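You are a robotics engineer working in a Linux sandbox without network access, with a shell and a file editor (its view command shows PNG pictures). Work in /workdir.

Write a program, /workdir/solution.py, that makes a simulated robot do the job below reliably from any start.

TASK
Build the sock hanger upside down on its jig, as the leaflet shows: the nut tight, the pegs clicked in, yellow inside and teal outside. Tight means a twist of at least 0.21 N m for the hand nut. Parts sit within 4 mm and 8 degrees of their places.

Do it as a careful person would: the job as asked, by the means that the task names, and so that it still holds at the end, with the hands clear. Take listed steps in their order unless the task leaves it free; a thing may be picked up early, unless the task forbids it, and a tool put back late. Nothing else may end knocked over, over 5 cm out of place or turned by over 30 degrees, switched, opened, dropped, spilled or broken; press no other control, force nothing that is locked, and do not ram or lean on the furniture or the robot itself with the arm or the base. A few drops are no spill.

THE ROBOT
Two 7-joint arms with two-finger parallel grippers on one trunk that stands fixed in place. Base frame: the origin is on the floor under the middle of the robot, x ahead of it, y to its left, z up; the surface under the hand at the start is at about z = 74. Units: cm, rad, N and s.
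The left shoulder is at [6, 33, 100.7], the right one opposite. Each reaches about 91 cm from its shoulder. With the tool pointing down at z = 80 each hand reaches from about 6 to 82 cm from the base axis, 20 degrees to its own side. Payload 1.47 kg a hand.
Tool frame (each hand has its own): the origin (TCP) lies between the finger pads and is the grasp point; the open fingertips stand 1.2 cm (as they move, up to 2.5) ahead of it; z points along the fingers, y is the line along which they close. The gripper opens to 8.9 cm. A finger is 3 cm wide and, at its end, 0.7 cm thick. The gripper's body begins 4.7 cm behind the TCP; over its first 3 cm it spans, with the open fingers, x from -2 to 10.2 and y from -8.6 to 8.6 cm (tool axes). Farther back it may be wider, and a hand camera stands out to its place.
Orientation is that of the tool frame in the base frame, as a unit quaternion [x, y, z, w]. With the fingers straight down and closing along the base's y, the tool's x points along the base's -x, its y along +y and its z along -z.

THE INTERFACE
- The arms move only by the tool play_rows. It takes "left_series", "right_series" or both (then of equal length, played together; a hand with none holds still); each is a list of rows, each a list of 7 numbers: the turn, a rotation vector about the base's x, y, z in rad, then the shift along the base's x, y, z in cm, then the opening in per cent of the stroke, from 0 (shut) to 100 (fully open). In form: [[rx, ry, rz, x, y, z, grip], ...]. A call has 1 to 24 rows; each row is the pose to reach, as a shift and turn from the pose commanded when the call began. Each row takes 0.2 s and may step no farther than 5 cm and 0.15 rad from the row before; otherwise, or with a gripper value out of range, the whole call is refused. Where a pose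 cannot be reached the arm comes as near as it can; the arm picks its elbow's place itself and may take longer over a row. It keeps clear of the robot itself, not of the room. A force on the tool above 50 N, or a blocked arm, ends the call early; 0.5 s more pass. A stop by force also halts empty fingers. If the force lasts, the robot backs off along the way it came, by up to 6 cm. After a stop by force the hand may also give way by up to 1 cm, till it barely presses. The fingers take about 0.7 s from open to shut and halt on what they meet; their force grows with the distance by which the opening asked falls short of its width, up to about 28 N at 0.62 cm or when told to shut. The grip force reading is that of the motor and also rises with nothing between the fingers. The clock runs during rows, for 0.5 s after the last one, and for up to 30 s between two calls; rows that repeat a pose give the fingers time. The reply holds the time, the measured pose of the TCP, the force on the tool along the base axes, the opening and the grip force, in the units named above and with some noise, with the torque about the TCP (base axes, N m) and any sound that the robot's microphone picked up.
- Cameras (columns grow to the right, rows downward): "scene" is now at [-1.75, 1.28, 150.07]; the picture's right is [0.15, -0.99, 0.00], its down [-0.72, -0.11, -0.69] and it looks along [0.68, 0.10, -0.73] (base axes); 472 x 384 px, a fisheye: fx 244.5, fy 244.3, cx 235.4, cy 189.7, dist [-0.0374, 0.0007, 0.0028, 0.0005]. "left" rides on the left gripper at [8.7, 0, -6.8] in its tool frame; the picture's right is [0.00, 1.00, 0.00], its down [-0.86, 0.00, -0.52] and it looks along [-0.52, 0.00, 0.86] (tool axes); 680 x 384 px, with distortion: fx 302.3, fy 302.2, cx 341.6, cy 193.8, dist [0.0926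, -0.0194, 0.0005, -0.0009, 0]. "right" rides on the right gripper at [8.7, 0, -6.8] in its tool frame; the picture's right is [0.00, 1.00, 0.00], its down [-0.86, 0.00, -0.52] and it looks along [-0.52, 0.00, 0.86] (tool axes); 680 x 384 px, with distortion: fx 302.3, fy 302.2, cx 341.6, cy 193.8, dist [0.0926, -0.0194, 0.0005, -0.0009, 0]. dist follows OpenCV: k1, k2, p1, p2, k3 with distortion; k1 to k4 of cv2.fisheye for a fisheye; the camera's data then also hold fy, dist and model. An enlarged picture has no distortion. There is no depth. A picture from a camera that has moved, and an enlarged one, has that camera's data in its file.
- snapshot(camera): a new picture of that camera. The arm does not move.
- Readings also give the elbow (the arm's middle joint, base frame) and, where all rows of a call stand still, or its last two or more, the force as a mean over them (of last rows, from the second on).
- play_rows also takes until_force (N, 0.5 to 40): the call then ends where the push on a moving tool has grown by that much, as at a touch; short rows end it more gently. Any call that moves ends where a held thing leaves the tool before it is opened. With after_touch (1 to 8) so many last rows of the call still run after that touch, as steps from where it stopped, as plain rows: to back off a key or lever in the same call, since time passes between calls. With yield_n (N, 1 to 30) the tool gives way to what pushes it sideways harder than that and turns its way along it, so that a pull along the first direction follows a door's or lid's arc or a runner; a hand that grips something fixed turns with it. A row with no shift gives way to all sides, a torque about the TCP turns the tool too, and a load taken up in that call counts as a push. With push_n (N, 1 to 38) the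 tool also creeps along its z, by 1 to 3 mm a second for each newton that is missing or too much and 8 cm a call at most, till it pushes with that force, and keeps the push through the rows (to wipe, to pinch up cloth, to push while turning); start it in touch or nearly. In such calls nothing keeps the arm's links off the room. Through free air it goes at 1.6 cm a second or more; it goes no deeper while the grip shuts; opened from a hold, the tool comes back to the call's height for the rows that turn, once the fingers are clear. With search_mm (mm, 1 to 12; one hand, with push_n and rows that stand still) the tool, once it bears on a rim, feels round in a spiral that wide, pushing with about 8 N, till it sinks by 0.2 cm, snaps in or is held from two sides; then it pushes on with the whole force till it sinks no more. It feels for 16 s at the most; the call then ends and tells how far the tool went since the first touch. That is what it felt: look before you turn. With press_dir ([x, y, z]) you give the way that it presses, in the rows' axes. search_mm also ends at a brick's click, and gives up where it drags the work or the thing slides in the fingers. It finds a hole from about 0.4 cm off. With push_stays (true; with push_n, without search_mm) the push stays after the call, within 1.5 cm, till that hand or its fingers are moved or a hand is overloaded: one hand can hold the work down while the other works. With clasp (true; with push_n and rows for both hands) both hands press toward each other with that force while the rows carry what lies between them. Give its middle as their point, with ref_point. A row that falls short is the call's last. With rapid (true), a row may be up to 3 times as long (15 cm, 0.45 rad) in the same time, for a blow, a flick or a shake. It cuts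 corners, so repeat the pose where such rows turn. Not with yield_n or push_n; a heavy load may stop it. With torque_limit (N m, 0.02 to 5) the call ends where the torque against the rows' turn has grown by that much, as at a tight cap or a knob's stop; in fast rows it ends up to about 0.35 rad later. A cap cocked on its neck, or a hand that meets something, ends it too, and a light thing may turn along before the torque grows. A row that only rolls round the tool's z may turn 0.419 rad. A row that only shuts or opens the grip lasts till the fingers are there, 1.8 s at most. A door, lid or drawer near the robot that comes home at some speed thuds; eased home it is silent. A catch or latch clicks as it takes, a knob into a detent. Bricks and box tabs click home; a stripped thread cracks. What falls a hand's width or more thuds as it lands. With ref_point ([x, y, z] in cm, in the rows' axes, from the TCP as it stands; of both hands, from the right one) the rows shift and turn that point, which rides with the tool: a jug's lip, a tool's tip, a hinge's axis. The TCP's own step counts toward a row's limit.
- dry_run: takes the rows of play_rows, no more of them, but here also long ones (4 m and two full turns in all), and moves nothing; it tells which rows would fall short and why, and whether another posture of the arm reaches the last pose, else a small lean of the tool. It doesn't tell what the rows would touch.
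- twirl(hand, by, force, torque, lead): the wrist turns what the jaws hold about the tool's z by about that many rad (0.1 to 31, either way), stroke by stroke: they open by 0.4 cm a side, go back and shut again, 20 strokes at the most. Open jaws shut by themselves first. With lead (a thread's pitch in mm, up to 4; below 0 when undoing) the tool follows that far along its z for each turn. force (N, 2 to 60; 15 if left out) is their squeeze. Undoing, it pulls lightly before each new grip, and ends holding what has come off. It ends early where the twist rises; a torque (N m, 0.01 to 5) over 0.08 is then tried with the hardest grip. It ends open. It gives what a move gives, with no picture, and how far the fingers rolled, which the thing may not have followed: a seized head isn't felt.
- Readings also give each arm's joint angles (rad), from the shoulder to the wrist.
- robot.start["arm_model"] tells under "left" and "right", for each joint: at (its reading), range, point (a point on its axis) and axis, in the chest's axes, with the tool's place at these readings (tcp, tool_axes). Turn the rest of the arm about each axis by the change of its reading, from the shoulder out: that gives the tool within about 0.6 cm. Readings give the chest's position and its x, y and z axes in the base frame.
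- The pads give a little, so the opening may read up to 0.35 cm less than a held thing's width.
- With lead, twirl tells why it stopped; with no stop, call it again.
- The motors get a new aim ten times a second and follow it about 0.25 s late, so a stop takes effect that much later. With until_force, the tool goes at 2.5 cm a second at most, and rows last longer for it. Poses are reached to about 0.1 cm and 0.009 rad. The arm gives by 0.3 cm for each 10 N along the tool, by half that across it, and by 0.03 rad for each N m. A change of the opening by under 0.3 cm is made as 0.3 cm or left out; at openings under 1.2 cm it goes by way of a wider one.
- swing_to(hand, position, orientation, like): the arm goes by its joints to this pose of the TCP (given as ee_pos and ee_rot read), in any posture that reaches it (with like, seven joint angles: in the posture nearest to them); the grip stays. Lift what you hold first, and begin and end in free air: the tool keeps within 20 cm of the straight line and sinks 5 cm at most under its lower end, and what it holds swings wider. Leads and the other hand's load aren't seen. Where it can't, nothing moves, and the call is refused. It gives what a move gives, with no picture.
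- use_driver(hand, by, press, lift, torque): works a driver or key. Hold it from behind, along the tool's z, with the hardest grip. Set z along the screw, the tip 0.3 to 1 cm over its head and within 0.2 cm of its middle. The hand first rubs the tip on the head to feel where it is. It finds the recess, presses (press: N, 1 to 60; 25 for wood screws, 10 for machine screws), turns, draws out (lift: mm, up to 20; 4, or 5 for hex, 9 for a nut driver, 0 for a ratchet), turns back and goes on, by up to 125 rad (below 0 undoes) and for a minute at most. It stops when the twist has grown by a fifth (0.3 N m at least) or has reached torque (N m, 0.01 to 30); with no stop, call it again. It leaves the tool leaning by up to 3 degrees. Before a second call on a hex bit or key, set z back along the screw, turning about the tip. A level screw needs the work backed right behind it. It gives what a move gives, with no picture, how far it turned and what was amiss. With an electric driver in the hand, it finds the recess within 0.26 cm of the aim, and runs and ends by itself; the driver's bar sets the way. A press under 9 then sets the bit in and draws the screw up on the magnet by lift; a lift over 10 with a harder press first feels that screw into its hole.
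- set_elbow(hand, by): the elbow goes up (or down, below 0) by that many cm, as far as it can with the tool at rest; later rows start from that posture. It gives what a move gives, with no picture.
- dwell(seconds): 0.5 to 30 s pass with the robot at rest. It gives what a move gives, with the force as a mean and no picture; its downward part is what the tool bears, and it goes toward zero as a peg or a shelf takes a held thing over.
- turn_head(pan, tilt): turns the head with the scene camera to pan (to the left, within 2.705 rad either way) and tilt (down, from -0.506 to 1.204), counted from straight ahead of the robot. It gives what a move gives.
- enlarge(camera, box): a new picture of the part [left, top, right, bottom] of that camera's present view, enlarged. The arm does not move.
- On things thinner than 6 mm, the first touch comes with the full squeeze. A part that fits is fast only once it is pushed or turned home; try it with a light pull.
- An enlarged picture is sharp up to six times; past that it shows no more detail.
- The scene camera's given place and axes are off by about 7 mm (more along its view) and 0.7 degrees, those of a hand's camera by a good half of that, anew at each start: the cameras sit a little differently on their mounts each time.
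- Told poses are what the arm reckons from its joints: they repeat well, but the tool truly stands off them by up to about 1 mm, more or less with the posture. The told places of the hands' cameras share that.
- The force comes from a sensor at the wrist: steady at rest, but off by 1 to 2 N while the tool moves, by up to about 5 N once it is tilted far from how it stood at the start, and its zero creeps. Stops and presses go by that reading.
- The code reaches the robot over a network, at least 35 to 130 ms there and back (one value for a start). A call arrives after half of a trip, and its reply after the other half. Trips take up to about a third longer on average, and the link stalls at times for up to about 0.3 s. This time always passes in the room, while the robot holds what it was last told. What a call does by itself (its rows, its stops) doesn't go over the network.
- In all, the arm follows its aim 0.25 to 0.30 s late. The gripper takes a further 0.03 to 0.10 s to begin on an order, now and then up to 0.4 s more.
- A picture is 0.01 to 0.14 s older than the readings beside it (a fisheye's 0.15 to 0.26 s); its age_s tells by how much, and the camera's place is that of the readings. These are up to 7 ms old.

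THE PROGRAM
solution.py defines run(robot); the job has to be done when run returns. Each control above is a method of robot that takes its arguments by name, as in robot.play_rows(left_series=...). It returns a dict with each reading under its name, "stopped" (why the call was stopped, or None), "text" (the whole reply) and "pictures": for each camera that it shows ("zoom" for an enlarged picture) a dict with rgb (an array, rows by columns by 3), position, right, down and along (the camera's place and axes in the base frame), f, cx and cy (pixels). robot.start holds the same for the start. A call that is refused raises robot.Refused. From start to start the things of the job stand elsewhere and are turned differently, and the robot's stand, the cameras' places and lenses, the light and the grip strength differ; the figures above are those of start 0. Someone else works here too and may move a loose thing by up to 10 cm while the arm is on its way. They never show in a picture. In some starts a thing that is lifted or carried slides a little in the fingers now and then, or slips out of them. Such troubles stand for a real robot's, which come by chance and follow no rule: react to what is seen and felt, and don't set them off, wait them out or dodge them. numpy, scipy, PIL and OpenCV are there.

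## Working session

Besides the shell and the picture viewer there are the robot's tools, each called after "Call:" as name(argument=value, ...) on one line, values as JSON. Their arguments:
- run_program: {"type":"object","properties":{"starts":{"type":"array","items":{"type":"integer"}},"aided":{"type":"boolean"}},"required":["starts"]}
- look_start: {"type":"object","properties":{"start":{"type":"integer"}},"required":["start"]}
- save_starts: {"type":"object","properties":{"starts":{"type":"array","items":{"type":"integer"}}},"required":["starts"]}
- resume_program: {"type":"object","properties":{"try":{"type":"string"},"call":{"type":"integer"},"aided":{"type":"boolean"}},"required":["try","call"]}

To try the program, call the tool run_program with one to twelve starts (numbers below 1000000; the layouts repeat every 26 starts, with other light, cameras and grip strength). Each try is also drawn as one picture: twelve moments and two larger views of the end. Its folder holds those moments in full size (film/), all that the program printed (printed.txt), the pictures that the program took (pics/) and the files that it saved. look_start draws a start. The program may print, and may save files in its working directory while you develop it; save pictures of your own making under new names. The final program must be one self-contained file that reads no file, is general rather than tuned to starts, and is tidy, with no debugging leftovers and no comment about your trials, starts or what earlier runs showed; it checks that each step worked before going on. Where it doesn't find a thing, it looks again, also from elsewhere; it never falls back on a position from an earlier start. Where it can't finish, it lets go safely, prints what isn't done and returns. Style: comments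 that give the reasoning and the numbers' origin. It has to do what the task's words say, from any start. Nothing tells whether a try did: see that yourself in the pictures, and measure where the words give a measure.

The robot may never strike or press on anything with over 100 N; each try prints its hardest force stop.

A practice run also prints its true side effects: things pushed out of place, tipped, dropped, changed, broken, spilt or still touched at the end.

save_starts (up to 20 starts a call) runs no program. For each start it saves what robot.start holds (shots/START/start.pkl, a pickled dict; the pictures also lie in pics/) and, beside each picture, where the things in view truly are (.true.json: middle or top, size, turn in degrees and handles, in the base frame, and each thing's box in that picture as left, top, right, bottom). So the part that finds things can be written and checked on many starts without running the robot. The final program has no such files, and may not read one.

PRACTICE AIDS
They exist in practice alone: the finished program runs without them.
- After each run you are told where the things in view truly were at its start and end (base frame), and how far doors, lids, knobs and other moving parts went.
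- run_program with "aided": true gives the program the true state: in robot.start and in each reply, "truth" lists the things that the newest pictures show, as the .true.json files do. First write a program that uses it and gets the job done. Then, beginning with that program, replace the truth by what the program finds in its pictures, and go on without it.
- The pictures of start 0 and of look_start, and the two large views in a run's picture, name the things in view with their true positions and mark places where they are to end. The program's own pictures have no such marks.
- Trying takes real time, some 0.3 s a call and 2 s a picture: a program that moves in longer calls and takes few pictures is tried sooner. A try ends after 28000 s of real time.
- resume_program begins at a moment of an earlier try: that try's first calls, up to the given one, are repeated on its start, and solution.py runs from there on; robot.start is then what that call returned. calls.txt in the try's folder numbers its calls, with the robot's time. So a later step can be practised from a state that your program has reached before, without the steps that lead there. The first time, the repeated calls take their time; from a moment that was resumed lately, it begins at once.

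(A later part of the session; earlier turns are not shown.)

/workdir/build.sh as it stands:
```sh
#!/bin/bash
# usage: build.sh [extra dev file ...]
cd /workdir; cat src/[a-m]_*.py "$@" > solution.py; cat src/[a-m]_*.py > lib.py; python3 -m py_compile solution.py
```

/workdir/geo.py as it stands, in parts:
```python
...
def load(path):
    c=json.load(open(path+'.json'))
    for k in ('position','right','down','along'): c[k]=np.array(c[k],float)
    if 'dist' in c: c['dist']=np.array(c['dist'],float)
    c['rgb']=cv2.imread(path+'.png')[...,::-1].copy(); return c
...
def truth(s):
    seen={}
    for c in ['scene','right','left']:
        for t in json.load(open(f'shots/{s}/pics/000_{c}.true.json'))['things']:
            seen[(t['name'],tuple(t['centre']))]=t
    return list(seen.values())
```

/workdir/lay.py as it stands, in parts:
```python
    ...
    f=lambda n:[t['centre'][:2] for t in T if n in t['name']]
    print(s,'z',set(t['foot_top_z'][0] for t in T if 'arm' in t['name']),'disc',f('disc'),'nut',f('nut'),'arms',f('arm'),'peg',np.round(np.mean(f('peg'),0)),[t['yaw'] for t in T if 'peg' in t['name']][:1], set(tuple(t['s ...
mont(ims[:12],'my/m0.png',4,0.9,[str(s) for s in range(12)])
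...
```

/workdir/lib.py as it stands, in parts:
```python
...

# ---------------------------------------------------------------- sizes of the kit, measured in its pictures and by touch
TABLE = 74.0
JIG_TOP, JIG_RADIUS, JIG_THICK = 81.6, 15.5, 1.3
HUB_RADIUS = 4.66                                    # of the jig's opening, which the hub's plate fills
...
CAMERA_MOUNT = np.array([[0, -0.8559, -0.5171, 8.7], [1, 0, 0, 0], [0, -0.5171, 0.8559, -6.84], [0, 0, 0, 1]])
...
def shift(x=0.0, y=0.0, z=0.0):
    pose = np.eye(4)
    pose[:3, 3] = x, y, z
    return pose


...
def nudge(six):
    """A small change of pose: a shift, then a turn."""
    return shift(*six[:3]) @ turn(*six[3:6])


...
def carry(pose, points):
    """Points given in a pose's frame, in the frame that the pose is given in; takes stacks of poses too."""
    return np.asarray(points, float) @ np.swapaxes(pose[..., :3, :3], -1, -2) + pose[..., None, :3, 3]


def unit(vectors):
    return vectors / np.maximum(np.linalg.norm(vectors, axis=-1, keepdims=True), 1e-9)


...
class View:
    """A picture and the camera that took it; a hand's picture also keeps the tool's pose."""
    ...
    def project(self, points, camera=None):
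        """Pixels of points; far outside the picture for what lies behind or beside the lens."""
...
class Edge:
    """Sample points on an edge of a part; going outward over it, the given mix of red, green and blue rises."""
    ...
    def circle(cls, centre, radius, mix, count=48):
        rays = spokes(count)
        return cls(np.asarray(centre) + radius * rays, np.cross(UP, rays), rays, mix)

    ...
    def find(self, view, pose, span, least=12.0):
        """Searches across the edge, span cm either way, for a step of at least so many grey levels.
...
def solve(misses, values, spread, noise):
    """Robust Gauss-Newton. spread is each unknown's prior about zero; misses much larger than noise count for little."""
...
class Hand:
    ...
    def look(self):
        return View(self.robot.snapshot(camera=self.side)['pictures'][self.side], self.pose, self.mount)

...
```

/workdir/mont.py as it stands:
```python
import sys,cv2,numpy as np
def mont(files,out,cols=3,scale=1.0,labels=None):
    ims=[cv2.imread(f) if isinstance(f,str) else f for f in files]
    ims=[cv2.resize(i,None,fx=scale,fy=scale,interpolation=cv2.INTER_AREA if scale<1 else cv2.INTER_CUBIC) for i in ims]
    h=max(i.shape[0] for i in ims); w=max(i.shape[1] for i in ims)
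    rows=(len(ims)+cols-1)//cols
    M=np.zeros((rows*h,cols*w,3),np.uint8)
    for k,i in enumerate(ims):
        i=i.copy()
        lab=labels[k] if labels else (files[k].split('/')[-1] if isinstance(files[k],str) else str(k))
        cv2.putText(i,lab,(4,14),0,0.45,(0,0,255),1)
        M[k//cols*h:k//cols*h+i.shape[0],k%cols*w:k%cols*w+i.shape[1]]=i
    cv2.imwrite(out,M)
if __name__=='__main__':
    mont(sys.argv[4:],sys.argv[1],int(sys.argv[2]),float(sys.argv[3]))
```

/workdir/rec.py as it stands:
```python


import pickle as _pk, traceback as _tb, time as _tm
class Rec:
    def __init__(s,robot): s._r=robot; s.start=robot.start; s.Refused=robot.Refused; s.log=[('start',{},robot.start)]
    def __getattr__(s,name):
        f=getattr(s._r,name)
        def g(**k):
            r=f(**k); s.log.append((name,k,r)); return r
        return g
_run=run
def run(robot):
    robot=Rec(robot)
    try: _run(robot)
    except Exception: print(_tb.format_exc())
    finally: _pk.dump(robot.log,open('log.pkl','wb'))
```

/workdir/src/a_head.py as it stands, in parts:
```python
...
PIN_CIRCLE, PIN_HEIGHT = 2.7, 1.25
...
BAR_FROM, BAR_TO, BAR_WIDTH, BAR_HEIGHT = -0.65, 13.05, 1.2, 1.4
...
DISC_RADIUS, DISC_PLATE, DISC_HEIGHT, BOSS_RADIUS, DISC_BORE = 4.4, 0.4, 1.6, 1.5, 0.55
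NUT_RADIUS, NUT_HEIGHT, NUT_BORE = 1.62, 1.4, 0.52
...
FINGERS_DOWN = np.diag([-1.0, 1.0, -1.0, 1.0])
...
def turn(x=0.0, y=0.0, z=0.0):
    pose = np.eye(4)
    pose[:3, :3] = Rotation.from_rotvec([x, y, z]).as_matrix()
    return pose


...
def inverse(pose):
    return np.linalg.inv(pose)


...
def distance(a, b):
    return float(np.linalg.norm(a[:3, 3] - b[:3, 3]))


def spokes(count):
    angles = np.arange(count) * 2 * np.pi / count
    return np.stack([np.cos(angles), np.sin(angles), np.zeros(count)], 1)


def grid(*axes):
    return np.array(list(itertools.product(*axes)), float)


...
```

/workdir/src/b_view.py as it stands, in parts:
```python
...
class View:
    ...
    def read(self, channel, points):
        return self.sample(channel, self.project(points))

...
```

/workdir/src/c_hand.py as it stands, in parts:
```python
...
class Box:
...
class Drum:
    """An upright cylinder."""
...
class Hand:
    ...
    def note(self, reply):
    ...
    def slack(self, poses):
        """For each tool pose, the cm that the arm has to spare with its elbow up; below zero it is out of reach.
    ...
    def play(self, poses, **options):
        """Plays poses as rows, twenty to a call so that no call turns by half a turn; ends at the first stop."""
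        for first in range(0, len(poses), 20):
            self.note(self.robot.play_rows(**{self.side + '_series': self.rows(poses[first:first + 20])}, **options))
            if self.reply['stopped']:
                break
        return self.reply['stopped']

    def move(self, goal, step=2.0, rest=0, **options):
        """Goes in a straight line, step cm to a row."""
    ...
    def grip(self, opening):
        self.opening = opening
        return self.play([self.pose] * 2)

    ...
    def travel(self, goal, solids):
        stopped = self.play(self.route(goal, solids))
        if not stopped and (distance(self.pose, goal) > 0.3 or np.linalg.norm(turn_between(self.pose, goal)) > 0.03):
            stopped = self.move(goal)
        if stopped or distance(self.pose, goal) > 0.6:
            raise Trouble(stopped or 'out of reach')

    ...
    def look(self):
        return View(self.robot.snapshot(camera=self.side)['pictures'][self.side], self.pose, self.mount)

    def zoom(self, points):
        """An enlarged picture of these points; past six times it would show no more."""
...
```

View /workdir/my/m.png

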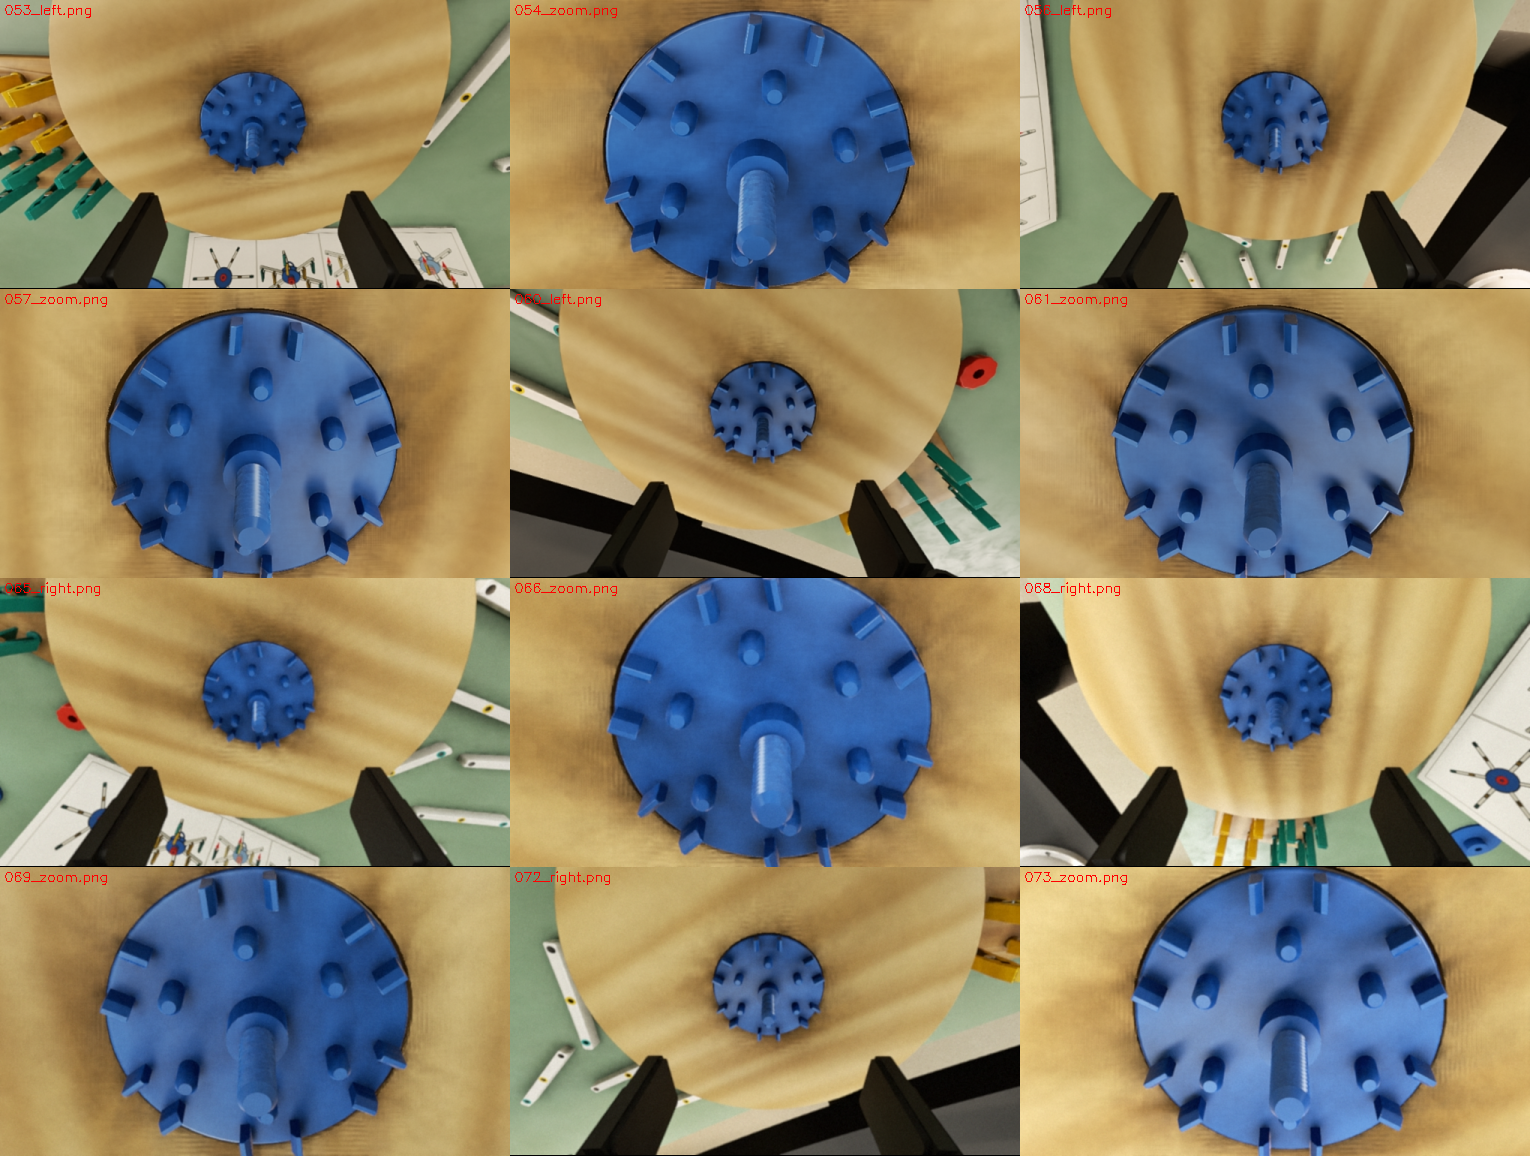

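View /workdir/start0/pics/000_scene.png

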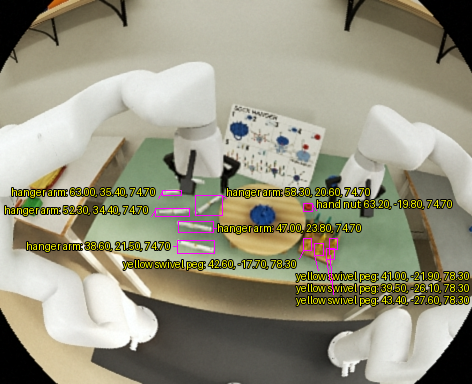

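```bash
cd /workdir && cat > dev.py <<'EOF'
import pickle, numpy as np, cv2
from lib import *
from mont import mont
def pose_of(r,side):
    p=shift(*r[side+'_ee_pos']); p[:3,:3]=Rotation.from_quat(r[side+'_ee_rot']).as_matrix(); return p
def views_of(path,mounts=None):
    """list of (call index, side, kind, View)"""
    L=pickle.load(open(path,'rb')); out=[]; last=L[0][2]
    for i,(n,k,r) in enumerate(L):
        if isinstance(r,dict) and 'left_ee_pos' in r: last=r
        if n in('snapshot','enlarge'):
            side=k['camera']; key=side if n=='snapshot' else 'zoom'
            if side=='scene': out.append((i,side,key,View(r['pictures'][key]))); continue
            out.append((i,side,key,View(r['pictures'][key],pose_of(last,side),(mounts or {}).get(side,CAMERA_MOUNT))))
    return L,out
def bgr(v): return np.ascontiguousarray(np.clip(v.rgb,0,255).astype(np.uint8)[...,::-1])
def dots(im,px,col=(0,0,255),s=1,r=1):
    for p in np.reshape(px,(-1,2)):
        if abs(p).max()<5000: cv2.circle(im,(int(round((p[0]+.5)*s*16-8)),int(round((p[1]+.5)*s*16-8))),int(r*16),col,-1,cv2.LINE_AA,4)
    return im
def show_edges(v,edges,pose,s=1,span=None):
    im=cv2.resize(bgr(v),None,fx=s,fy=s,interpolation=cv2.INTER_CUBIC)
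    for e in edges:
        dots(im,v.project(carry(pose,e.points)),(0,0,255),s,0.8)
        if span: dots(im,e.find(v,pose,span)[1],(0,255,0),s,0.6)
    return im
np.set_printoptions(precision=3,suppress=True,linewidth=170)
EOF
cat > t.py <<'EOF'
from dev import *
L,V=views_of('runs/008_start0/log.pkl')
def calibrate(views, centre, extra):
    values=np.zeros(8+3)
    for span in (2.0,0.8,0.3,0.12):
        seen=[]
        for view in views:
            view.pose=view.tool@CAMERA_MOUNT@nudge(values)
            place=shift(*centre)@shift(*values[6:8])
            for k,edge in enumerate((Edge.circle((0,0,0),HUB_RADIUS+values[8],(1,0,0),60),Edge.circle((0,0,0),JIG_RADIUS+values[9],(-3,3,0),160))):
                p,f,n,s=edge.find(view,place,span); seen.append((view,k,unit(p),f,n,s))
        def misses(v,split=False):
            o=[((view.project(p*((HUB_RADIUS,JIG_RADIUS)[k]+v[8+k])+centre+[*v[6:8],v[10]],view.tool@CAMERA_MOUNT@nudge(v))-f)*n).sum(1)*s for view,k,p,f,n,s in seen]
            return o if split else np.concatenate(o)
        values=solve(misses,values,[.4,.4,.4,.008,.008,.008,2,2,*extra],span/4)
        print(span,values.round(4),np.median(abs(misses(values))).round(4),len(misses(values)))
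    print([(len(o),round(np.median(abs(o)),3)) for o in misses(values,True) if len(o)])
    return values
for side in ('left','right'):
  for extra in ((1e-4,1e-4,1e-4),(.2,.2,1e-4),(.2,.2,.5)):
    print(side,extra); calibrate([v for i,s,k,v in V if s==side],np.array([51.5,-1.5,JIG_TOP]),extra)
EOF
./build.sh; python3 t.py
```

```text
left (0.0001, 0.0001, 0.0001)
2.0 [ 0.171 -0.039 -0.394  0.002  0.003  0.001 -0.536  0.585 -0.    -0.    -0.   ] 0.0487 642
0.8 [ 0.133  0.021 -0.378  0.004  0.005  0.002 -0.543  0.584  0.    -0.    -0.   ] 0.0317 634
0.3 [ 0.113  0.06  -0.379  0.006  0.005  0.003 -0.542  0.586  0.    -0.    -0.   ] 0.0292 627
0.12 [ 0.102  0.061 -0.382  0.006  0.005  0.003 -0.542  0.589  0.    -0.    -0.   ] 0.0286 619
[(60, np.float64(0.043)), (87, np.float64(0.025)), (53, np.float64(0.026)), (60, np.float64(0.051)), (99, np.float64(0.018)), (59, np.float64(0.03)), (60, np.float64(0.042)), (87, np.float64(0.018)), (54, np.float64(0.029))]
left (0.2, 0.2, 0.0001)
2.0 [ 0.17  -0.045 -0.289  0.002  0.003  0.001 -0.536  0.585 -0.033 -0.083 -0.   ] 0.0495 642
0.8 [ 0.132 -0.021 -0.278  0.003  0.004  0.002 -0.542  0.584  0.004 -0.09  -0.   ] 0.0278 634
0.3 [ 0.114  0.013 -0.28   0.004  0.005  0.003 -0.541  0.585 -0.001 -0.087 -0.   ] 0.0259 624
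0.12 [ 0.104  0.015 -0.291  0.005  0.005  0.003 -0.54   0.588  0.001 -0.08  -0.   ] 0.025 618
[(60, np.float64(0.048)), (86, np.float64(0.025)), (54, np.float64(0.035)), (60, np.float64(0.057)), (100, np.float64(0.022)), (58, np.float64(0.017)), (59, np.float64(0.022)), (87, np.float64(0.016)), (54, np.float64(0.022))]
left (0.2, 0.2, 0.5)
2.0 [ 0.171 -0.115 -0.193  0.002  0.003  0.001 -0.536  0.587 -0.024 -0.052 -0.164] 0.0485 642
0.8 [ 0.142 -0.093 -0.179  0.004  0.004  0.002 -0.542  0.586  0.012 -0.058 -0.162] 0.0292 627
0.3 [ 0.118 -0.075 -0.174  0.004  0.005  0.003 -0.541  0.586  0.01  -0.054 -0.175] 0.0264 616
0.12 [ 0.108 -0.08  -0.174  0.004  0.005  0.003 -0.54   0.588  0.012 -0.043 -0.191] 0.0253 612
[(60, np.float64(0.044)), (86, np.float64(0.024)), (54, np.float64(0.029)), (60, np.float64(0.055)), (99, np.float64(0.022)), (55, np.float64(0.017)), (60, np.float64(0.027)), (86, np.float64(0.016)), (52, np.float64(0.022))]
right (0.0001, 0.0001, 0.0001)
2.0 [-0.088  0.16   0.471 -0.001 -0.003 -0.001 -0.524  0.472  0.     0.     0.   ] 0.0712 645
0.8 [-0.022  0.24   0.547  0.002 -0.005 -0.003 -0.55   0.485  0.    -0.     0.   ] 0.0416 622
0.3 [ 0.006  0.277  0.556  0.003 -0.006 -0.003 -0.553  0.492  0.    -0.     0.   ] 0.0363 604
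0.12 [ 0.015  0.274  0.557  0.003 -0.007 -0.002 -0.554  0.494  0.    -0.     0.   ] 0.0346 593
[(60, np.float64(0.044)), (87, np.float64(0.028)), (50, np.float64(0.021)), (60, np.float64(0.046)), (83, np.float64(0.032)), (54, np.float64(0.047)), (60, np.float64(0.033)), (86, np.float64(0.026)), (53, np.float64(0.033))]
right (0.2, 0.2, 0.0001)
2.0 [-0.089  0.173  0.356 -0.001 -0.003 -0.001 -0.525  0.471  0.027  0.098  0.   ] 0.0708 645
0.8 [-0.025  0.227  0.403  0.001 -0.005 -0.003 -0.552  0.485  0.062  0.103  0.   ] 0.0393 621
0.3 [ 0.002  0.267  0.399  0.002 -0.006 -0.003 -0.555  0.492  0.055  0.114  0.   ] 0.0345 603
0.12 [ 0.01   0.265  0.385  0.002 -0.006 -0.002 -0.559  0.494  0.056  0.124  0.   ] 0.0332 596
[(60, np.float64(0.043)), (87, np.float64(0.026)), (50, np.float64(0.025)), (60, np.float64(0.047)), (83, np.float64(0.041)), (56, np.float64(0.058)), (60, np.float64(0.028)), (86, np.float64(0.024)), (54, np.float64(0.023))]
right (0.2, 0.2, 0.5)
2.0 [-0.088  0.24   0.262 -0.001 -0.003 -0.001 -0.526  0.47   0.019  0.069  0.158] 0.0702 645
0.8 [-0.026  0.296  0.296  0.001 -0.005 -0.003 -0.551  0.488  0.054  0.07   0.168] 0.0384 619
0.3 [-0.     0.351  0.299  0.002 -0.006 -0.003 -0.556  0.494  0.045  0.084  0.164] 0.0354 598
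0.12 [ 0.014  0.364  0.268  0.002 -0.007 -0.002 -0.558  0.497  0.046  0.092  0.19 ] 0.0329 589
[(60, np.float64(0.054)), (85, np.float64(0.026)), (48, np.float64(0.024)), (60, np.float64(0.04)), (85, np.float64(0.036)), (55, np.float64(0.055)), (60, np.float64(0.031)), (88, np.float64(0.025)), (48, np.float64(0.027))]
```

```bash
cd /workdir && python3 -c "
from geo import *
for t in truth(0): print(t)
" | cut -c1-260; tail -40 runs/008_start0/printed.txt | grep -v '^(' | tail -3; ls runs/008_start0
```

```text
{'name': 'hanger arm', 'centre': [38.6, 21.5, 74.7], 'size': [13.7, 1.2, 1.4], 'yaw': 85.0, 'tilt': 0, 'foot_top_z': [74.0, 75.4], 'box': [341, 95, 442, 115]}
{'name': 'hanger arm', 'centre': [47.0, 23.8, 74.7], 'size': [13.7, 1.2, 1.4], 'yaw': -94.0, 'tilt': 0, 'foot_top_z': [74.0, 75.4], 'box': [356, 154, 448, 169]}
{'name': 'hanger arm', 'centre': [70.8, 32.1, 74.7], 'size': [13.7, 1.2, 1.4], 'yaw': 86.0, 'tilt': 0, 'foot_top_z': [74.0, 75.4], 'box': [397, 268, 459, 281]}
{'name': 'hanger arm', 'centre': [52.3, 34.4, 74.7], 'size': [13.7, 1.2, 1.4], 'yaw': 106.0, 'tilt': 0, 'foot_top_z': [74.0, 75.4], 'box': [421, 175, 514, 206]}
{'name': 'hanger arm', 'centre': [63.0, 35.4, 74.7], 'size': [13.7, 1.2, 1.4], 'yaw': 103.0, 'tilt': 0, 'foot_top_z': [74.0, 75.4], 'box': [418, 231, 501, 255]}
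{'name': 'hanger arm', 'centre': [58.3, 20.6, 74.7], 'size': [13.7, 1.2, 1.4], 'yaw': 142.0, 'tilt': 0, 'foot_top_z': [74.0, 75.4], 'box': [349, 191, 407, 250]}
{'name': 'locking disc', 'centre': [80.6, -34.9, 74.8], 'size': [8.8, 8.8, 1.6], 'yaw': 52.0, 'tilt': 0, 'foot_top_z': [74.0, 75.6], 'box': [65, 298, 119, 331]}
{'name': 'hand nut', 'centre': [63.2, -19.8, 74.7], 'size': [3.3, 3.2, 1.4], 'yaw': -114.0, 'tilt': 0, 'foot_top_z': [74.0, 75.4], 'box': [130, 244, 147, 257]}
{'name': 'yellow swivel peg', 'centre': [42.6, -17.7, 78.3], 'size': [1.8, 1.2, 7.3], 'yaw': -110.0, 'tilt': 0, 'foot_top_z': [74.7, 82.0], 'box': [62, 130, 107, 159]}
{'name': 'yellow swivel peg', 'centre': [41.0, -21.9, 78.3], 'size': [1.8, 1.2, 7.3], 'yaw': -110.0, 'tilt': 0, 'foot_top_z': [74.7, 82.0], 'box': [14, 118, 68, 146]}
{'name': 'yellow swivel peg', 'centre': [39.5, -26.1, 78.3], 'size': [1.8, 1.2, 7.3], 'yaw': -110.0, 'tilt': 0, 'foot_top_z': [74.7, 82.0], 'box': [-22, 106, 26, 132]}
{'name': 'yellow swivel peg', 'centre': [46.5, -19.1, 78.3], 'size': [1.8, 1.2, 7.3], 'yaw': -110.0, 'tilt': 0, 'foot_top_z': [74.7, 82.0], 'box': [65, 159, 100, 188]}
{'name': 'yellow swivel peg', 'centre': [45.0, -23.3, 78.3], 'size': [1.8, 1.2, 7.3], 'yaw': -110.0, 'tilt': 0, 'foot_top_z': [74.7, 82.0], 'box': [20, 147, 69, 177]}
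{'name': 'yellow swivel peg', 'centre': [43.4, -27.6, 78.3], 'size': [1.8, 1.2, 7.3], 'yaw': -110.0, 'tilt': 0, 'foot_top_z': [74.7, 82.0], 'box': [-22, 137, 28, 165]}
{'name': 'teal swivel peg', 'centre': [50.5, -20.6, 78.3], 'size': [1.8, 1.2, 7.3], 'yaw': -110.0, 'tilt': 0, 'foot_top_z': [74.7, 82.0], 'box': [68, 184, 102, 214]}
{'name': 'teal swivel peg', 'centre': [48.9, -24.8, 78.3], 'size': [1.8, 1.2, 7.3], 'yaw': -110.0, 'tilt': 0, 'foot_top_z': [74.7, 82.0], 'box': [26, 173, 70, 204]}
[ 2.89  -0.543 -2.075  1.74  -0.52   1.169 -0.49 ] 14.444078116253657
[ 2.876 -0.552 -2.061  1.742 -0.529  1.173  1.501] 14.456573594035888
[ 1.051 -1.246 -0.881  2.281 -0.853  1.82  -1.237]
calls.txt
film
film.png
log.pkl
pics
printed.txt
solution.py
```

```bash
cd /workdir && cat > exlib.py <<'EOF'
def brief(h,tag=''):
    r=h.reply
    print(tag,r['t'],h.pose[:3,3].round(2),'F',h.force,'T',r[h.side+'_ft_torque'],'w',h.width,'g',r[h.side+'_grasp_force'],[(k,str(v)[:230]) for k,v in r.items() if not k.startswith(('left_','right_','chest','head','left joints','right joints')) and k not in('text','t','stopped','pictures','truth')])
def true_near(h,name,xy):
    T=[t for t in h.robot.log[-1][2]['truth']['things'] if name in t['name']] if isinstance(h.robot.log[-1][2]['truth'],dict) else [t for t in h.robot.log[-1][2]['truth'] if name in t['name']]
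    return min(T,key=lambda t:np.hypot(t['centre'][0]-xy[0],t['centre'][1]-xy[1]))
HUB=shift(50.96,-0.95,JIG_TOP)@turn(z=np.pi/6)
SOL=[Drum(HUB[:3,3],15.5,74,83.5),Drum(HUB[:3,3],1,74,86.3),Box(shift(46,-24,74),(-9,-9,0),(9,9,8))]
def park(h): h.travel(shift(35,48*h.sign,102)@turn(z=1.5*h.sign)@FINGERS_DOWN,SOL)
EOF
cat > ex2.py <<'EOF'
def run(robot):
    L,R=Hand(robot,'left'),Hand(robot,'right')
    park(R)
    bars=[(38.6,21.5,85),(47,23.8,-94),(58.3,20.6,142),(52.3,34.4,106),(63,35.4,103),(70.8,32.1,86)]
    for k,(x,y,yaw) in enumerate(bars):
        off=[(0,0),(.12,0),(0,.15),(-.22,0),(0,-.3),(.38,0)][k]
        seat=HUB@turn(z=k*np.pi/3)@shift(PIN_CIRCLE,0,BAR_HEIGHT)
        part=shift(x,y,75.4)@turn(z=np.radians(yaw))@shift(-6.2)
        gs=[shift(4.5,0,1.3)@turn(z=f)@FINGERS_DOWN for f in (0,np.pi)]
        g=max(gs,key=lambda g:min(L.slack(part@g),L.slack(seat@g),3)+0.1*(g is gs[0]))
        print('bar',k,'flip',g is gs[1],L.slack(part@g),L.slack(seat@g))
        L.opening=3.4
        for _ in range(3):
            L.travel(part@g@shift(z=-4.5),SOL); L.look(); t=true_near(L,'hanger arm',carry(part,[[6.2,0,0]])[0])
            new=shift(*t['centre'][:2],75.4)@turn(z=np.radians(t['yaw']))@shift(-6.2)
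            d=distance(new,part); part=new
            if d<1: break
            print('moved',d)
        L.zoom(carry(part,grid([-1,13.5],[-1,1],[0])))
        L.move(part@g,step=1.5); L.grip(0); brief(L,'grip')
        L.move(shift(z=4)@L.pose); L.look(); 
        hover=shift(z=1.9)@seat@shift(*off)@g
        L.travel(shift(z=6)@hover,SOL); L.move(hover); L.look(); print(true_near(L,'hanger arm',L.pose[:3,3]),carry(seat,[[6.2,0,-.7]]).round(2))
        L.zoom(np.vstack([carry(seat,[[0,0,1.9],[2,0,1.9]]),HUB[:3,3]+5*spokes(8)]))
        L.move(shift(z=-2.1)@hover,step=.25,until_force=3); brief(L,'down'); print('above seat',L.pose[2,3]-(seat@g)[2,3])
        if L.pose[2,3]-(seat@g)[2,3]>.4:
            L.play([L.pose]*2,push_n=6,search_mm=5); brief(L,'search'); print('above seat',L.pose[2,3]-(seat@g)[2,3], (inverse(seat)@L.pose@inverse(g))[:3,3].round(2))
        L.look()
        L.grip(3.0); L.move(shift(z=6)@L.pose); L.look(); print(true_near(L,'hanger arm',L.pose[:3,3]))
    park(L)
EOF
./build.sh exlib.py ex2.py rec.py
```

```text
(no output)
```

Call:
run_program(starts=[0], aided=true)

```text
start 0: the program ran to its end; ended at 149 s after 105 calls; force stops 0; side effects: none; picture: runs/009_start0/film.png
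truly, at the start (base frame, cm): hanger arm middle [38.6, 21.5, 74.7], turned 85.0 degrees; hanger arm middle [47.0, 23.8, 74.7], turned -94.0 degrees; hanger arm middle [70.8, 32.1, 74.7], turned 86.0 degrees; hanger arm middle [52.3, 34.4, 74.7], turned 106.0 degrees; hanger arm middle [63.0, 35.4, 74.7], turned 103.0 degrees; hanger arm middle [58.3, 20.6, 74.7], turned 142.0 degrees; locking disc middle [80.6, -34.9, 74.8], turned 52.0 degrees; hand nut middle [63.2, -19.8, 74.7], turned -114.0 degrees; yellow swivel peg middle [42.6, -17.7, 78.3], turned -110.0 degrees; yellow swivel peg middle [41.0, -21.9, 78.3], turned -110.0 degrees; yellow swivel peg middle [39.5, -26.1, 78.3], turned -110.0 degrees; yellow swivel peg middle [46.5, -19.1, 78.3], turned -110.0 degrees; yellow swivel peg middle [45.0, -23.3, 78.3], turned -110.0 degrees; yellow swivel peg middle [43.4, -27.6, 78.3], turned -110.0 degrees; teal swivel peg middle [50.5, -20.6, 78.3], turned -110.0 degrees; teal swivel peg middle [48.9, -24.8, 78.3], turned -110.0 degrees
truly, at the end (base frame, cm): hanger arm middle [58.7, 3.2, 82.4], turned 31.0 degrees; hanger arm middle [51.1, 7.8, 82.4], turned 91.0 degrees; hanger arm middle [58.6, -5.7, 82.4], turned -30.0 degrees; hanger arm middle [43.3, -5.5, 82.4], turned -149.0 degrees; hanger arm middle [51.0, -9.9, 82.4], turned -89.0 degrees; hanger arm middle [43.4, 3.4, 82.4], turned 151.0 degrees; locking disc middle [80.6, -34.9, 74.8], turned 52.0 degrees; hand nut middle [63.2, -19.8, 74.7], turned -114.0 degrees; yellow swivel peg middle [42.6, -17.7, 78.3], turned -110.0 degrees; yellow swivel peg middle [41.0, -21.9, 78.3], turned -110.0 degrees; yellow swivel peg middle [39.5, -26.1, 78.3], turned -110.0 degrees; yellow swivel peg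 middle [46.5, -19.1, 78.3], turned -110.0 degrees; yellow swivel peg middle [45.0, -23.3, 78.3], turned -110.0 degrees; yellow swivel peg middle [43.4, -27.6, 78.3], turned -110.0 degrees; teal swivel peg middle [50.5, -20.6, 78.3], turned -110.0 degrees; teal swivel peg middle [48.9, -24.8, 78.3], turned -110.0 degrees
7] F [-0.3 -0.6  1.1] T [0.11, -0.02, -0.01] w 1.21 g 28.0 [('stopped in row 9 (left hand)', "the force on the tool changed by as much as was asked; the commanded pose now lies on the row's line, as far along as the tool got")]
above seat 0.1700000000000017
{'name': 'hanger arm', 'centre': [43.5, -5.5, 82.4], 'size': [13.7, 1.2, 1.4], 'yaw': -149.0, 'tilt': 0, 'foot_top_z': [81.7, 83.1]}
bar 4 flip True 12.216352878609406 10.92490098181996
grip 94.2 [63.32 33.69 76.68] F [ 0.05 -0.55  0.65] T [0.08, 0.02, 0.0] w 1.21 g 27.7 []
{'name': 'hanger arm', 'centre': [50.7, -9.9, 84.2], 'size': [13.7, 1.2, 1.4], 'yaw': -89.0, 'tilt': 1, 'foot_top_z': [83.4, 85.0]} [[50.96 -9.85 82.3 ]]
down 106.0 [50.64 -8.15 85.68] F [ 0.2 -0.9  1.1] T [0.16, 0.01, 0.0] w 1.21 g 27.4 [('stopped in row 4 (left hand)', "the force on the tool changed by as much as was asked; the commanded pose now lies on the row's line, as far along as the tool got")]
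above seat 1.3800000000000097
search 111.3 [51.01 -8.13 84.37] F [-0.37 -0.69  4.81] T [0.17, -0.04, 0.0] w 1.21 g 28.2 [('the left tool went since the first touch', '[0.34, 0.03, -1.28]'), ('stopped in row 2 (left hand)', 'it sank and bears again, or is held from two sides; the commanded pose is now the measured one')]
above seat 0.07000000000000739 [-0.03  0.03  0.09]
{'name': 'hanger arm', 'centre': [51.0, -9.9, 82.4], 'size': [13.7, 1.2, 1.4], 'yaw': -89.0, 'tilt': 0, 'foot_top_z': [81.7, 83.1]}
bar 5 flip True 7.763379048604335 8.411218024439933
grip 124.3 [70.69 30.45 76.65] F [-0.16 -0.66  0.3 ] T [0.09, -0.03, 0.0] w 1.21 g 28.0 []
{'name': 'hanger arm', 'centre': [59.0, -5.6, 84.2], 'size': [13.7, 1.2, 1.4], 'yaw': -29.0, 'tilt': 0, 'foot_top_z': [83.5, 84.9]} [[58.67 -5.4  82.3 ]]
down 133.3 [57.52 -4.78 85.56] F [ 0.1 -0.7  0.8] T [0.16, 0.04, 0.0] w 1.21 g 27.8 [('stopped in row 5 (left hand)', "the force on the tool changed by as much as was asked; the commanded pose now lies on the row's line, as far along as the tool got")]
above seat 1.2600000000000051
search 141.5 [57.1  -4.74 84.34] F [ 0.24 -0.72  5.06] T [0.15, 0.03, 0.0] w 1.21 g 28.0 [('the left tool went since the first touch', '[-0.46, 0.02, -1.21]'), ('stopped in row 2 (left hand)', 'it sank and bears again, or is held from two sides; the commanded pose is now the measured one')]
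above seat 0.04000000000000625 [ 0.04 -0.19 -0.05]
{'name': 'hanger arm', 'centre': [58.6, -5.7, 82.4], 'size': [13.7, 1.2, 1.4], 'yaw': -30.0, 'tilt': 0, 'foot_top_z': [81.7, 83.1]}
```

```bash
cd /workdir && cut -c1-200 runs/009_start0/printed.txt | head -32; python3 mont.py my/m.png 3 0.75 $(ls runs/009_start0/pics/*.png | grep -v 000_ | head -7) $(ls runs/009_start0/pics/*.png | grep -v 000_ | tail -5)
```

```text
bar 0 flip False 12.422677228330073 12.338539311836414
grip 9.2 [38.46 19.82 76.68] F [-0.1  -0.48  0.49] T [0.08, -0.01, 0.0] w 1.21 g 27.8 []
{'name': 'hanger arm', 'centre': [58.6, 3.4, 84.3], 'size': [13.7, 1.2, 1.4], 'yaw': 30.0, 'tilt': 0, 'foot_top_z': [83.6, 85.0]} [[58.67  3.5  82.3 ]]
down 17.5 [57.14  2.61 84.33] F [ 0.1 -0.3  0.9] T [0.04, 0.01, 0.01] w 1.21 g 28.1 [('stopped in row 9 (left hand)', "the force on the tool changed by as much as was asked; the commanded pose now lie
above seat 0.030000000000001137
{'name': 'hanger arm', 'centre': [58.6, 3.4, 82.4], 'size': [13.7, 1.2, 1.4], 'yaw': 30.0, 'tilt': 0, 'foot_top_z': [81.7, 83.1]}
bar 1 flip False 15.31572000914487 19.434185068405228
grip 31.9 [47.13 25.43 76.67] F [ 0.05 -0.18  0.39] T [0.03, 0.01, 0.01] w 1.21 g 27.7 []
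{'name': 'hanger arm', 'centre': [51.0, 8.0, 84.2], 'size': [13.7, 1.2, 1.4], 'yaw': 90.0, 'tilt': 1, 'foot_top_z': [83.4, 84.9]} [[50.96  7.95 82.3 ]]
down 44.2 [51.02  6.35 84.35] F [ 0.  -0.5  1. ] T [0.11, 0.03, 0.02] w 1.21 g 27.6 [('stopped in row 8 (left hand)', "the force on the tool changed by as much as was asked; the commanded pose now lie
above seat 0.04999999999999716
{'name': 'hanger arm', 'centre': [51.0, 8.0, 82.4], 'size': [13.7, 1.2, 1.4], 'yaw': 90.0, 'tilt': 0, 'foot_top_z': [81.7, 83.1]}
bar 2 flip False 17.20048340992379 22.494971967742146
grip 53.3 [59.59 19.55 76.73] F [ 0.08 -0.51  0.33] T [0.06, -0.01, 0.0] w 1.21 g 27.8 []
{'name': 'hanger arm', 'centre': [43.1, 3.4, 84.1], 'size': [13.7, 1.2, 1.4], 'yaw': 150.0, 'tilt': 0, 'foot_top_z': [83.4, 84.8]} [[43.25  3.5  82.3 ]]
down 60.8 [44.68  2.42 85.71] F [-0.2 -0.6  1. ] T [0.09, -0.05, -0.01] w 1.21 g 27.4 [('stopped in row 5 (left hand)', "the force on the tool changed by as much as was asked; the commanded pose now l
above seat 1.4099999999999966
search 65.6 [44.84  2.5  84.45] F [-0.4  -0.51  4.04] T [0.08, -0.02, 0.0] w 1.21 g 27.8 [('the left tool went since the first touch', '[0.16, 0.05, -1.23]'), ('stopped in row 2 (left hand)', 'it sank
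above seat 0.15000000000000568 [-0.18  0.07  0.16]
{'name': 'hanger arm', 'centre': [43.3, 3.3, 82.4], 'size': [13.7, 1.2, 1.4], 'yaw': 151.0, 'tilt': 0, 'foot_top_z': [81.7, 83.1]}
bar 3 flip False 24.16480520253495 17.837927063305095
grip 74.8 [52.66 32.77 76.71] F [-0.01 -0.77  0.28] T [0.12, -0.02, -0.01] w 1.21 g 27.8 []
{'name': 'hanger arm', 'centre': [43.4, -5.4, 84.3], 'size': [13.7, 1.2, 1.4], 'yaw': -149.0, 'tilt': 1, 'foot_top_z': [83.5, 85.1]} [[43.25 -5.4  82.3 ]]
down 84.4 [44.95 -4.51 84.47] F [-0.3 -0.6  1.1] T [0.11, -0.02, -0.01] w 1.21 g 28.0 [('stopped in row 9 (left hand)', "the force on the tool changed by as much as was asked; the commanded pose now l
above seat 0.1700000000000017
{'name': 'hanger arm', 'centre': [43.5, -5.5, 82.4], 'size': [13.7, 1.2, 1.4], 'yaw': -149.0, 'tilt': 0, 'foot_top_z': [81.7, 83.1]}
bar 4 flip True 12.216352878609406 10.92490098181996
grip 94.2 [63.32 33.69 76.68] F [ 0.05 -0.55  0.65] T [0.08, 0.02, 0.0] w 1.21 g 27.7 []
{'name': 'hanger arm', 'centre': [50.7, -9.9, 84.2], 'size': [13.7, 1.2, 1.4], 'yaw': -89.0, 'tilt': 1, 'foot_top_z': [83.4, 85.0]} [[50.96 -9.85 82.3 ]]
down 106.0 [50.64 -8.15 85.68] F [ 0.2 -0.9  1.1] T [0.16, 0.01, 0.0] w 1.21 g 27.4 [('stopped in row 4 (left hand)', "the force on the tool changed by as much as was asked; the commanded pose now lie
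above seat 1.3800000000000097
search 111.3 [51.01 -8.13 84.37] F [-0.37 -0.69  4.81] T [0.17, -0.04, 0.0] w 1.21 g 28.2 [('the left tool went since the first touch', '[0.34, 0.03, -1.28]'), ('stopped in row 2 (left hand)', 'it san
```

View /workdir/my/m.png

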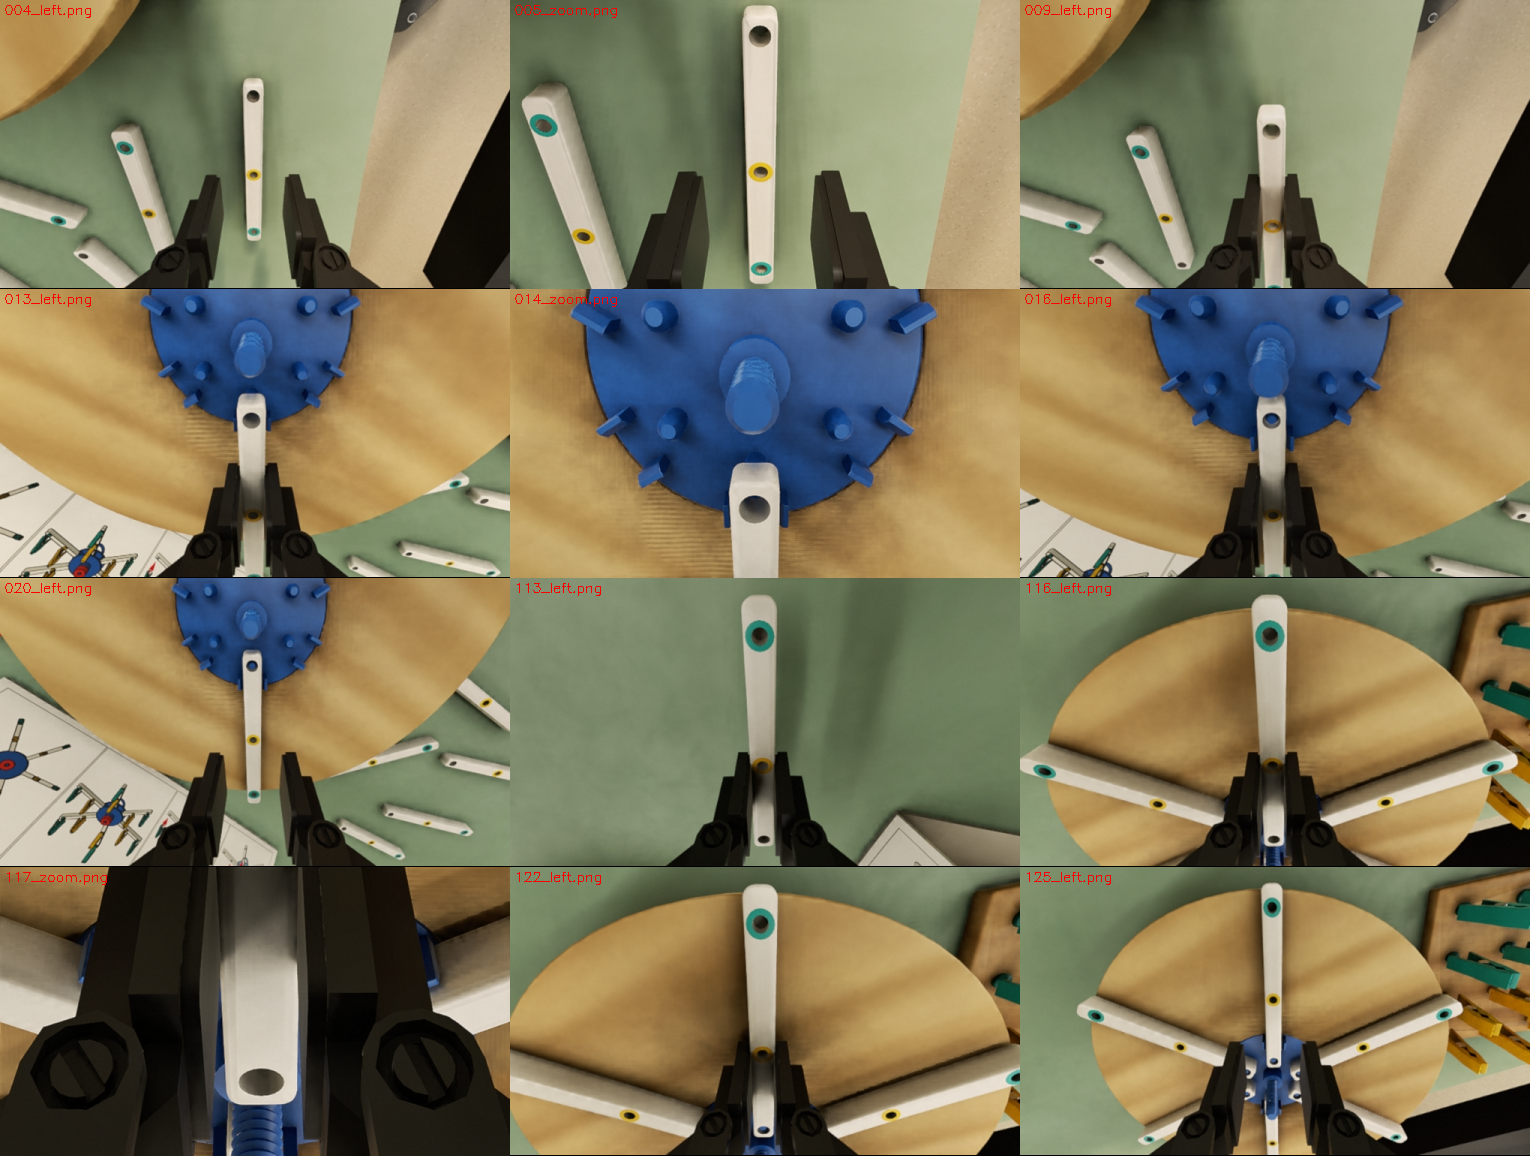

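```bash
cd /workdir && tail -3 runs/009_start0/calls.txt | cut -c1-200; cat > ex3.py <<'EOF'
def best_grasp(h,part,seat,gs):
    return max(gs,key=lambda g:min(h.slack(part@g),3))
def run(robot):
    L,R=Hand(robot,'left'),Hand(robot,'right'); h=R
    H=shift(50.95,-1.0,81.7)
    # disc
    part=shift(80.6,-34.9,75.6)@turn(z=np.pi)
    g=shift(z=-.85)@turn(y=.22)@FINGERS_DOWN@shift(z=-2.5)
    print(h.slack(part@g),(part@g).round(2))
    h.opening=5.5
    for _ in range(3):
        h.travel(part@g@shift(z=-4.5),SOL); h.look(); t=true_near(h,'disc',part[:2,3]); new=shift(*t['centre'][:2],75.6)@turn(z=np.pi)
        d=distance(new,part); part=new
        if d<1: break
        print('moved',d)
    h.zoom(part[:3,3]+5*spokes(8))
    h.move(part@g,step=1.5); h.grip(0); brief(h,'grip')
    h.move(shift(z=4)@h.pose); h.look(); print(true_near(h,'disc',h.pose[:3,3]))
    seat=H@shift(z=BAR_HEIGHT+DISC_HEIGHT)@turn(z=np.pi+.6)
    hover=shift(z=3.8)@seat@g
    h.travel(shift(z=5)@hover,SOL); h.move(hover); h.look(); print(true_near(h,'disc',h.pose[:3,3])); h.zoom(seat[:3,3]+[0,0,3.8]+5*spokes(8))
    h.move(shift(z=-4.1)@hover,step=.25,until_force=3); brief(h,'down'); print('above seat',h.pose[2,3]-(seat@g)[2,3])
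    if h.pose[2,3]-(seat@g)[2,3]>.4:
        h.play([h.pose]*2,push_n=6,search_mm=5,press_dir=[0,0,-1]); brief(h,'search'); print('above seat',h.pose[2,3]-(seat@g)[2,3], (inverse(seat)@h.pose@inverse(g))[:3,3].round(2))
    h.look(); h.grip(5); h.move(shift(z=6)@h.pose); h.look(); print(true_near(h,'disc',h.pose[:3,3]))
    # nut
    part=shift(63.2,-19.8,75.4)@turn(z=np.pi)
    g=shift(z=-1.1)@FINGERS_DOWN@shift(z=-2.5)
    h.opening=5.5
    for _ in range(3):
        h.travel(part@g@shift(z=-4.5),SOL); h.look(); t=true_near(h,'nut',part[:2,3]); new=shift(*t['centre'][:2],75.4)@turn(z=np.pi)
        d=distance(new,part); part=new
        if d<1: break
        print('moved',d)
    h.zoom(part[:3,3]+2*spokes(8))
    h.move(part@g,step=1.5); h.grip(0); brief(h,'grip')
    h.move(shift(z=4)@h.pose); h.look(); print(true_near(h,'nut',h.pose[:3,3]))
    seat=shift(50.95,-1.0,86.25+NUT_HEIGHT)@turn(z=np.pi+.6)
    hover=shift(z=1)@seat@g
    h.travel(shift(z=5)@hover,SOL); h.move(hover); h.look(); print(true_near(h,'nut',h.pose[:3,3])); h.zoom(seat[:3,3]+[0,0,0]+3*spokes(8))
    h.move(shift(z=-2)@hover,step=.2,until_force=3); brief(h,'down'); print('above seat',h.pose[2,3]-(seat@g)[2,3])
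    h.look(); print(true_near(h,'nut',h.pose[:3,3]))
    h.play([h.pose]*2,push_n=6,search_mm=3); brief(h,'search');print('above seat',h.pose[2,3]-(seat@g)[2,3])
    h.look(); print(true_near(h,'nut',h.pose[:3,3]))
    for k in range(2):
        h.note(robot.twirl(hand='right',by=6.28,force=20,lead=2)); brief(h,'twirl'); h.look(); print(true_near(h,'nut',h.pose[:3,3]))
EOF
./build.sh exlib.py ex3.py rec.py
```

```text
103 144.2 s play_rows
104 144.3 s snapshot
105 149.0 s play_rows
```

Call:
resume_program(try="009_start0", call=105, aided=true)

```text
start 0: the program ran to its end; ended at 154 s after 2 calls; force stops 0; side effects: none; picture: runs/010_start0/film.png
truly, at the start (base frame, cm): hanger arm middle [38.6, 21.5, 74.7], turned 85.0 degrees; hanger arm middle [47.0, 23.8, 74.7], turned -94.0 degrees; hanger arm middle [70.8, 32.1, 74.7], turned 86.0 degrees; hanger arm middle [52.3, 34.4, 74.7], turned 106.0 degrees; hanger arm middle [63.0, 35.4, 74.7], turned 103.0 degrees; hanger arm middle [58.3, 20.6, 74.7], turned 142.0 degrees; locking disc middle [80.6, -34.9, 74.8], turned 52.0 degrees; hand nut middle [63.2, -19.8, 74.7], turned -114.0 degrees; yellow swivel peg middle [42.6, -17.7, 78.3], turned -110.0 degrees; yellow swivel peg middle [41.0, -21.9, 78.3], turned -110.0 degrees; yellow swivel peg middle [39.5, -26.1, 78.3], turned -110.0 degrees; yellow swivel peg middle [46.5, -19.1, 78.3], turned -110.0 degrees; yellow swivel peg middle [45.0, -23.3, 78.3], turned -110.0 degrees; yellow swivel peg middle [43.4, -27.6, 78.3], turned -110.0 degrees; teal swivel peg middle [50.5, -20.6, 78.3], turned -110.0 degrees; teal swivel peg middle [48.9, -24.8, 78.3], turned -110.0 degrees
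truly, at the end (base frame, cm): hanger arm middle [58.7, 3.2, 82.4], turned 31.0 degrees; hanger arm middle [51.1, 7.8, 82.4], turned 91.0 degrees; hanger arm middle [58.6, -5.7, 82.4], turned -30.0 degrees; hanger arm middle [43.3, -5.5, 82.4], turned -149.0 degrees; hanger arm middle [51.0, -9.9, 82.4], turned -89.0 degrees; hanger arm middle [43.4, 3.4, 82.4], turned 151.0 degrees; locking disc middle [80.6, -34.9, 74.8], turned 52.0 degrees; hand nut middle [63.2, -19.8, 74.7], turned -114.0 degrees; yellow swivel peg middle [42.6, -17.7, 78.3], turned -110.0 degrees; yellow swivel peg middle [41.0, -21.9, 78.3], turned -110.0 degrees; yellow swivel peg middle [39.5, -26.1, 78.3], turned -110.0 degrees; yellow swivel peg middle [46.5, -19.1, 78.3], turned -110.0 degrees; yellow swivel peg middle [45.0, -23.3, 78.3], turned -110.0 degrees; yellow swivel peg middle [43.4, -27.6, 78.3], turned -110.0 degrees; teal swivel peg middle [50.5, -20.6, 78.3], turned -110.0 degrees; teal swivel peg middle [48.9, -24.8, 78.3], turned -110.0 degrees
3.6129570115772367 [[  0.98  -0.     0.22  80.05]
 [ -0.    -1.    -0.   -34.9 ]
 [  0.22   0.    -0.98  77.19]
 [  0.     0.     0.     1.  ]]
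Traceback (most recent call last):
  File "solution.py", line 511, in run
    try: _run(robot)
         ~~~~^^^^^^^
  File "solution.py", line 467, in run
    h.zoom(part[:3,3]+5*spokes(8))
    ~~~~~~^^^^^^^^^^^^^^^^^^^^^^^^
  File "solution.py", line 433, in zoom
    lens = View(self.robot.start['pictures'][self.side])
                ~~~~~~~~~~~~~~~~~~~~~~~~~~~~^^^^^^^^^^^
KeyError: 'right'
```

```bash
cd /workdir && python3 - <<'EOF'
s=open('rec.py').read()
s=s.replace("s.log=[('start',{},robot.start)]","""s.log=[('start',{},robot.start)]; s.fill()
    def fill(s):
        s.start=dict(s.start); P=s.start['pictures']=dict(s.start.get('pictures') or {})
        for c in ('left','right','scene'):
            if c not in P: P[c]=s._r.snapshot(camera=c)['pictures'][c]""")
open('rec.py','w').write(s)
EOF
./build.sh exlib.py ex3.py rec.py
```

```text
(no output)
```

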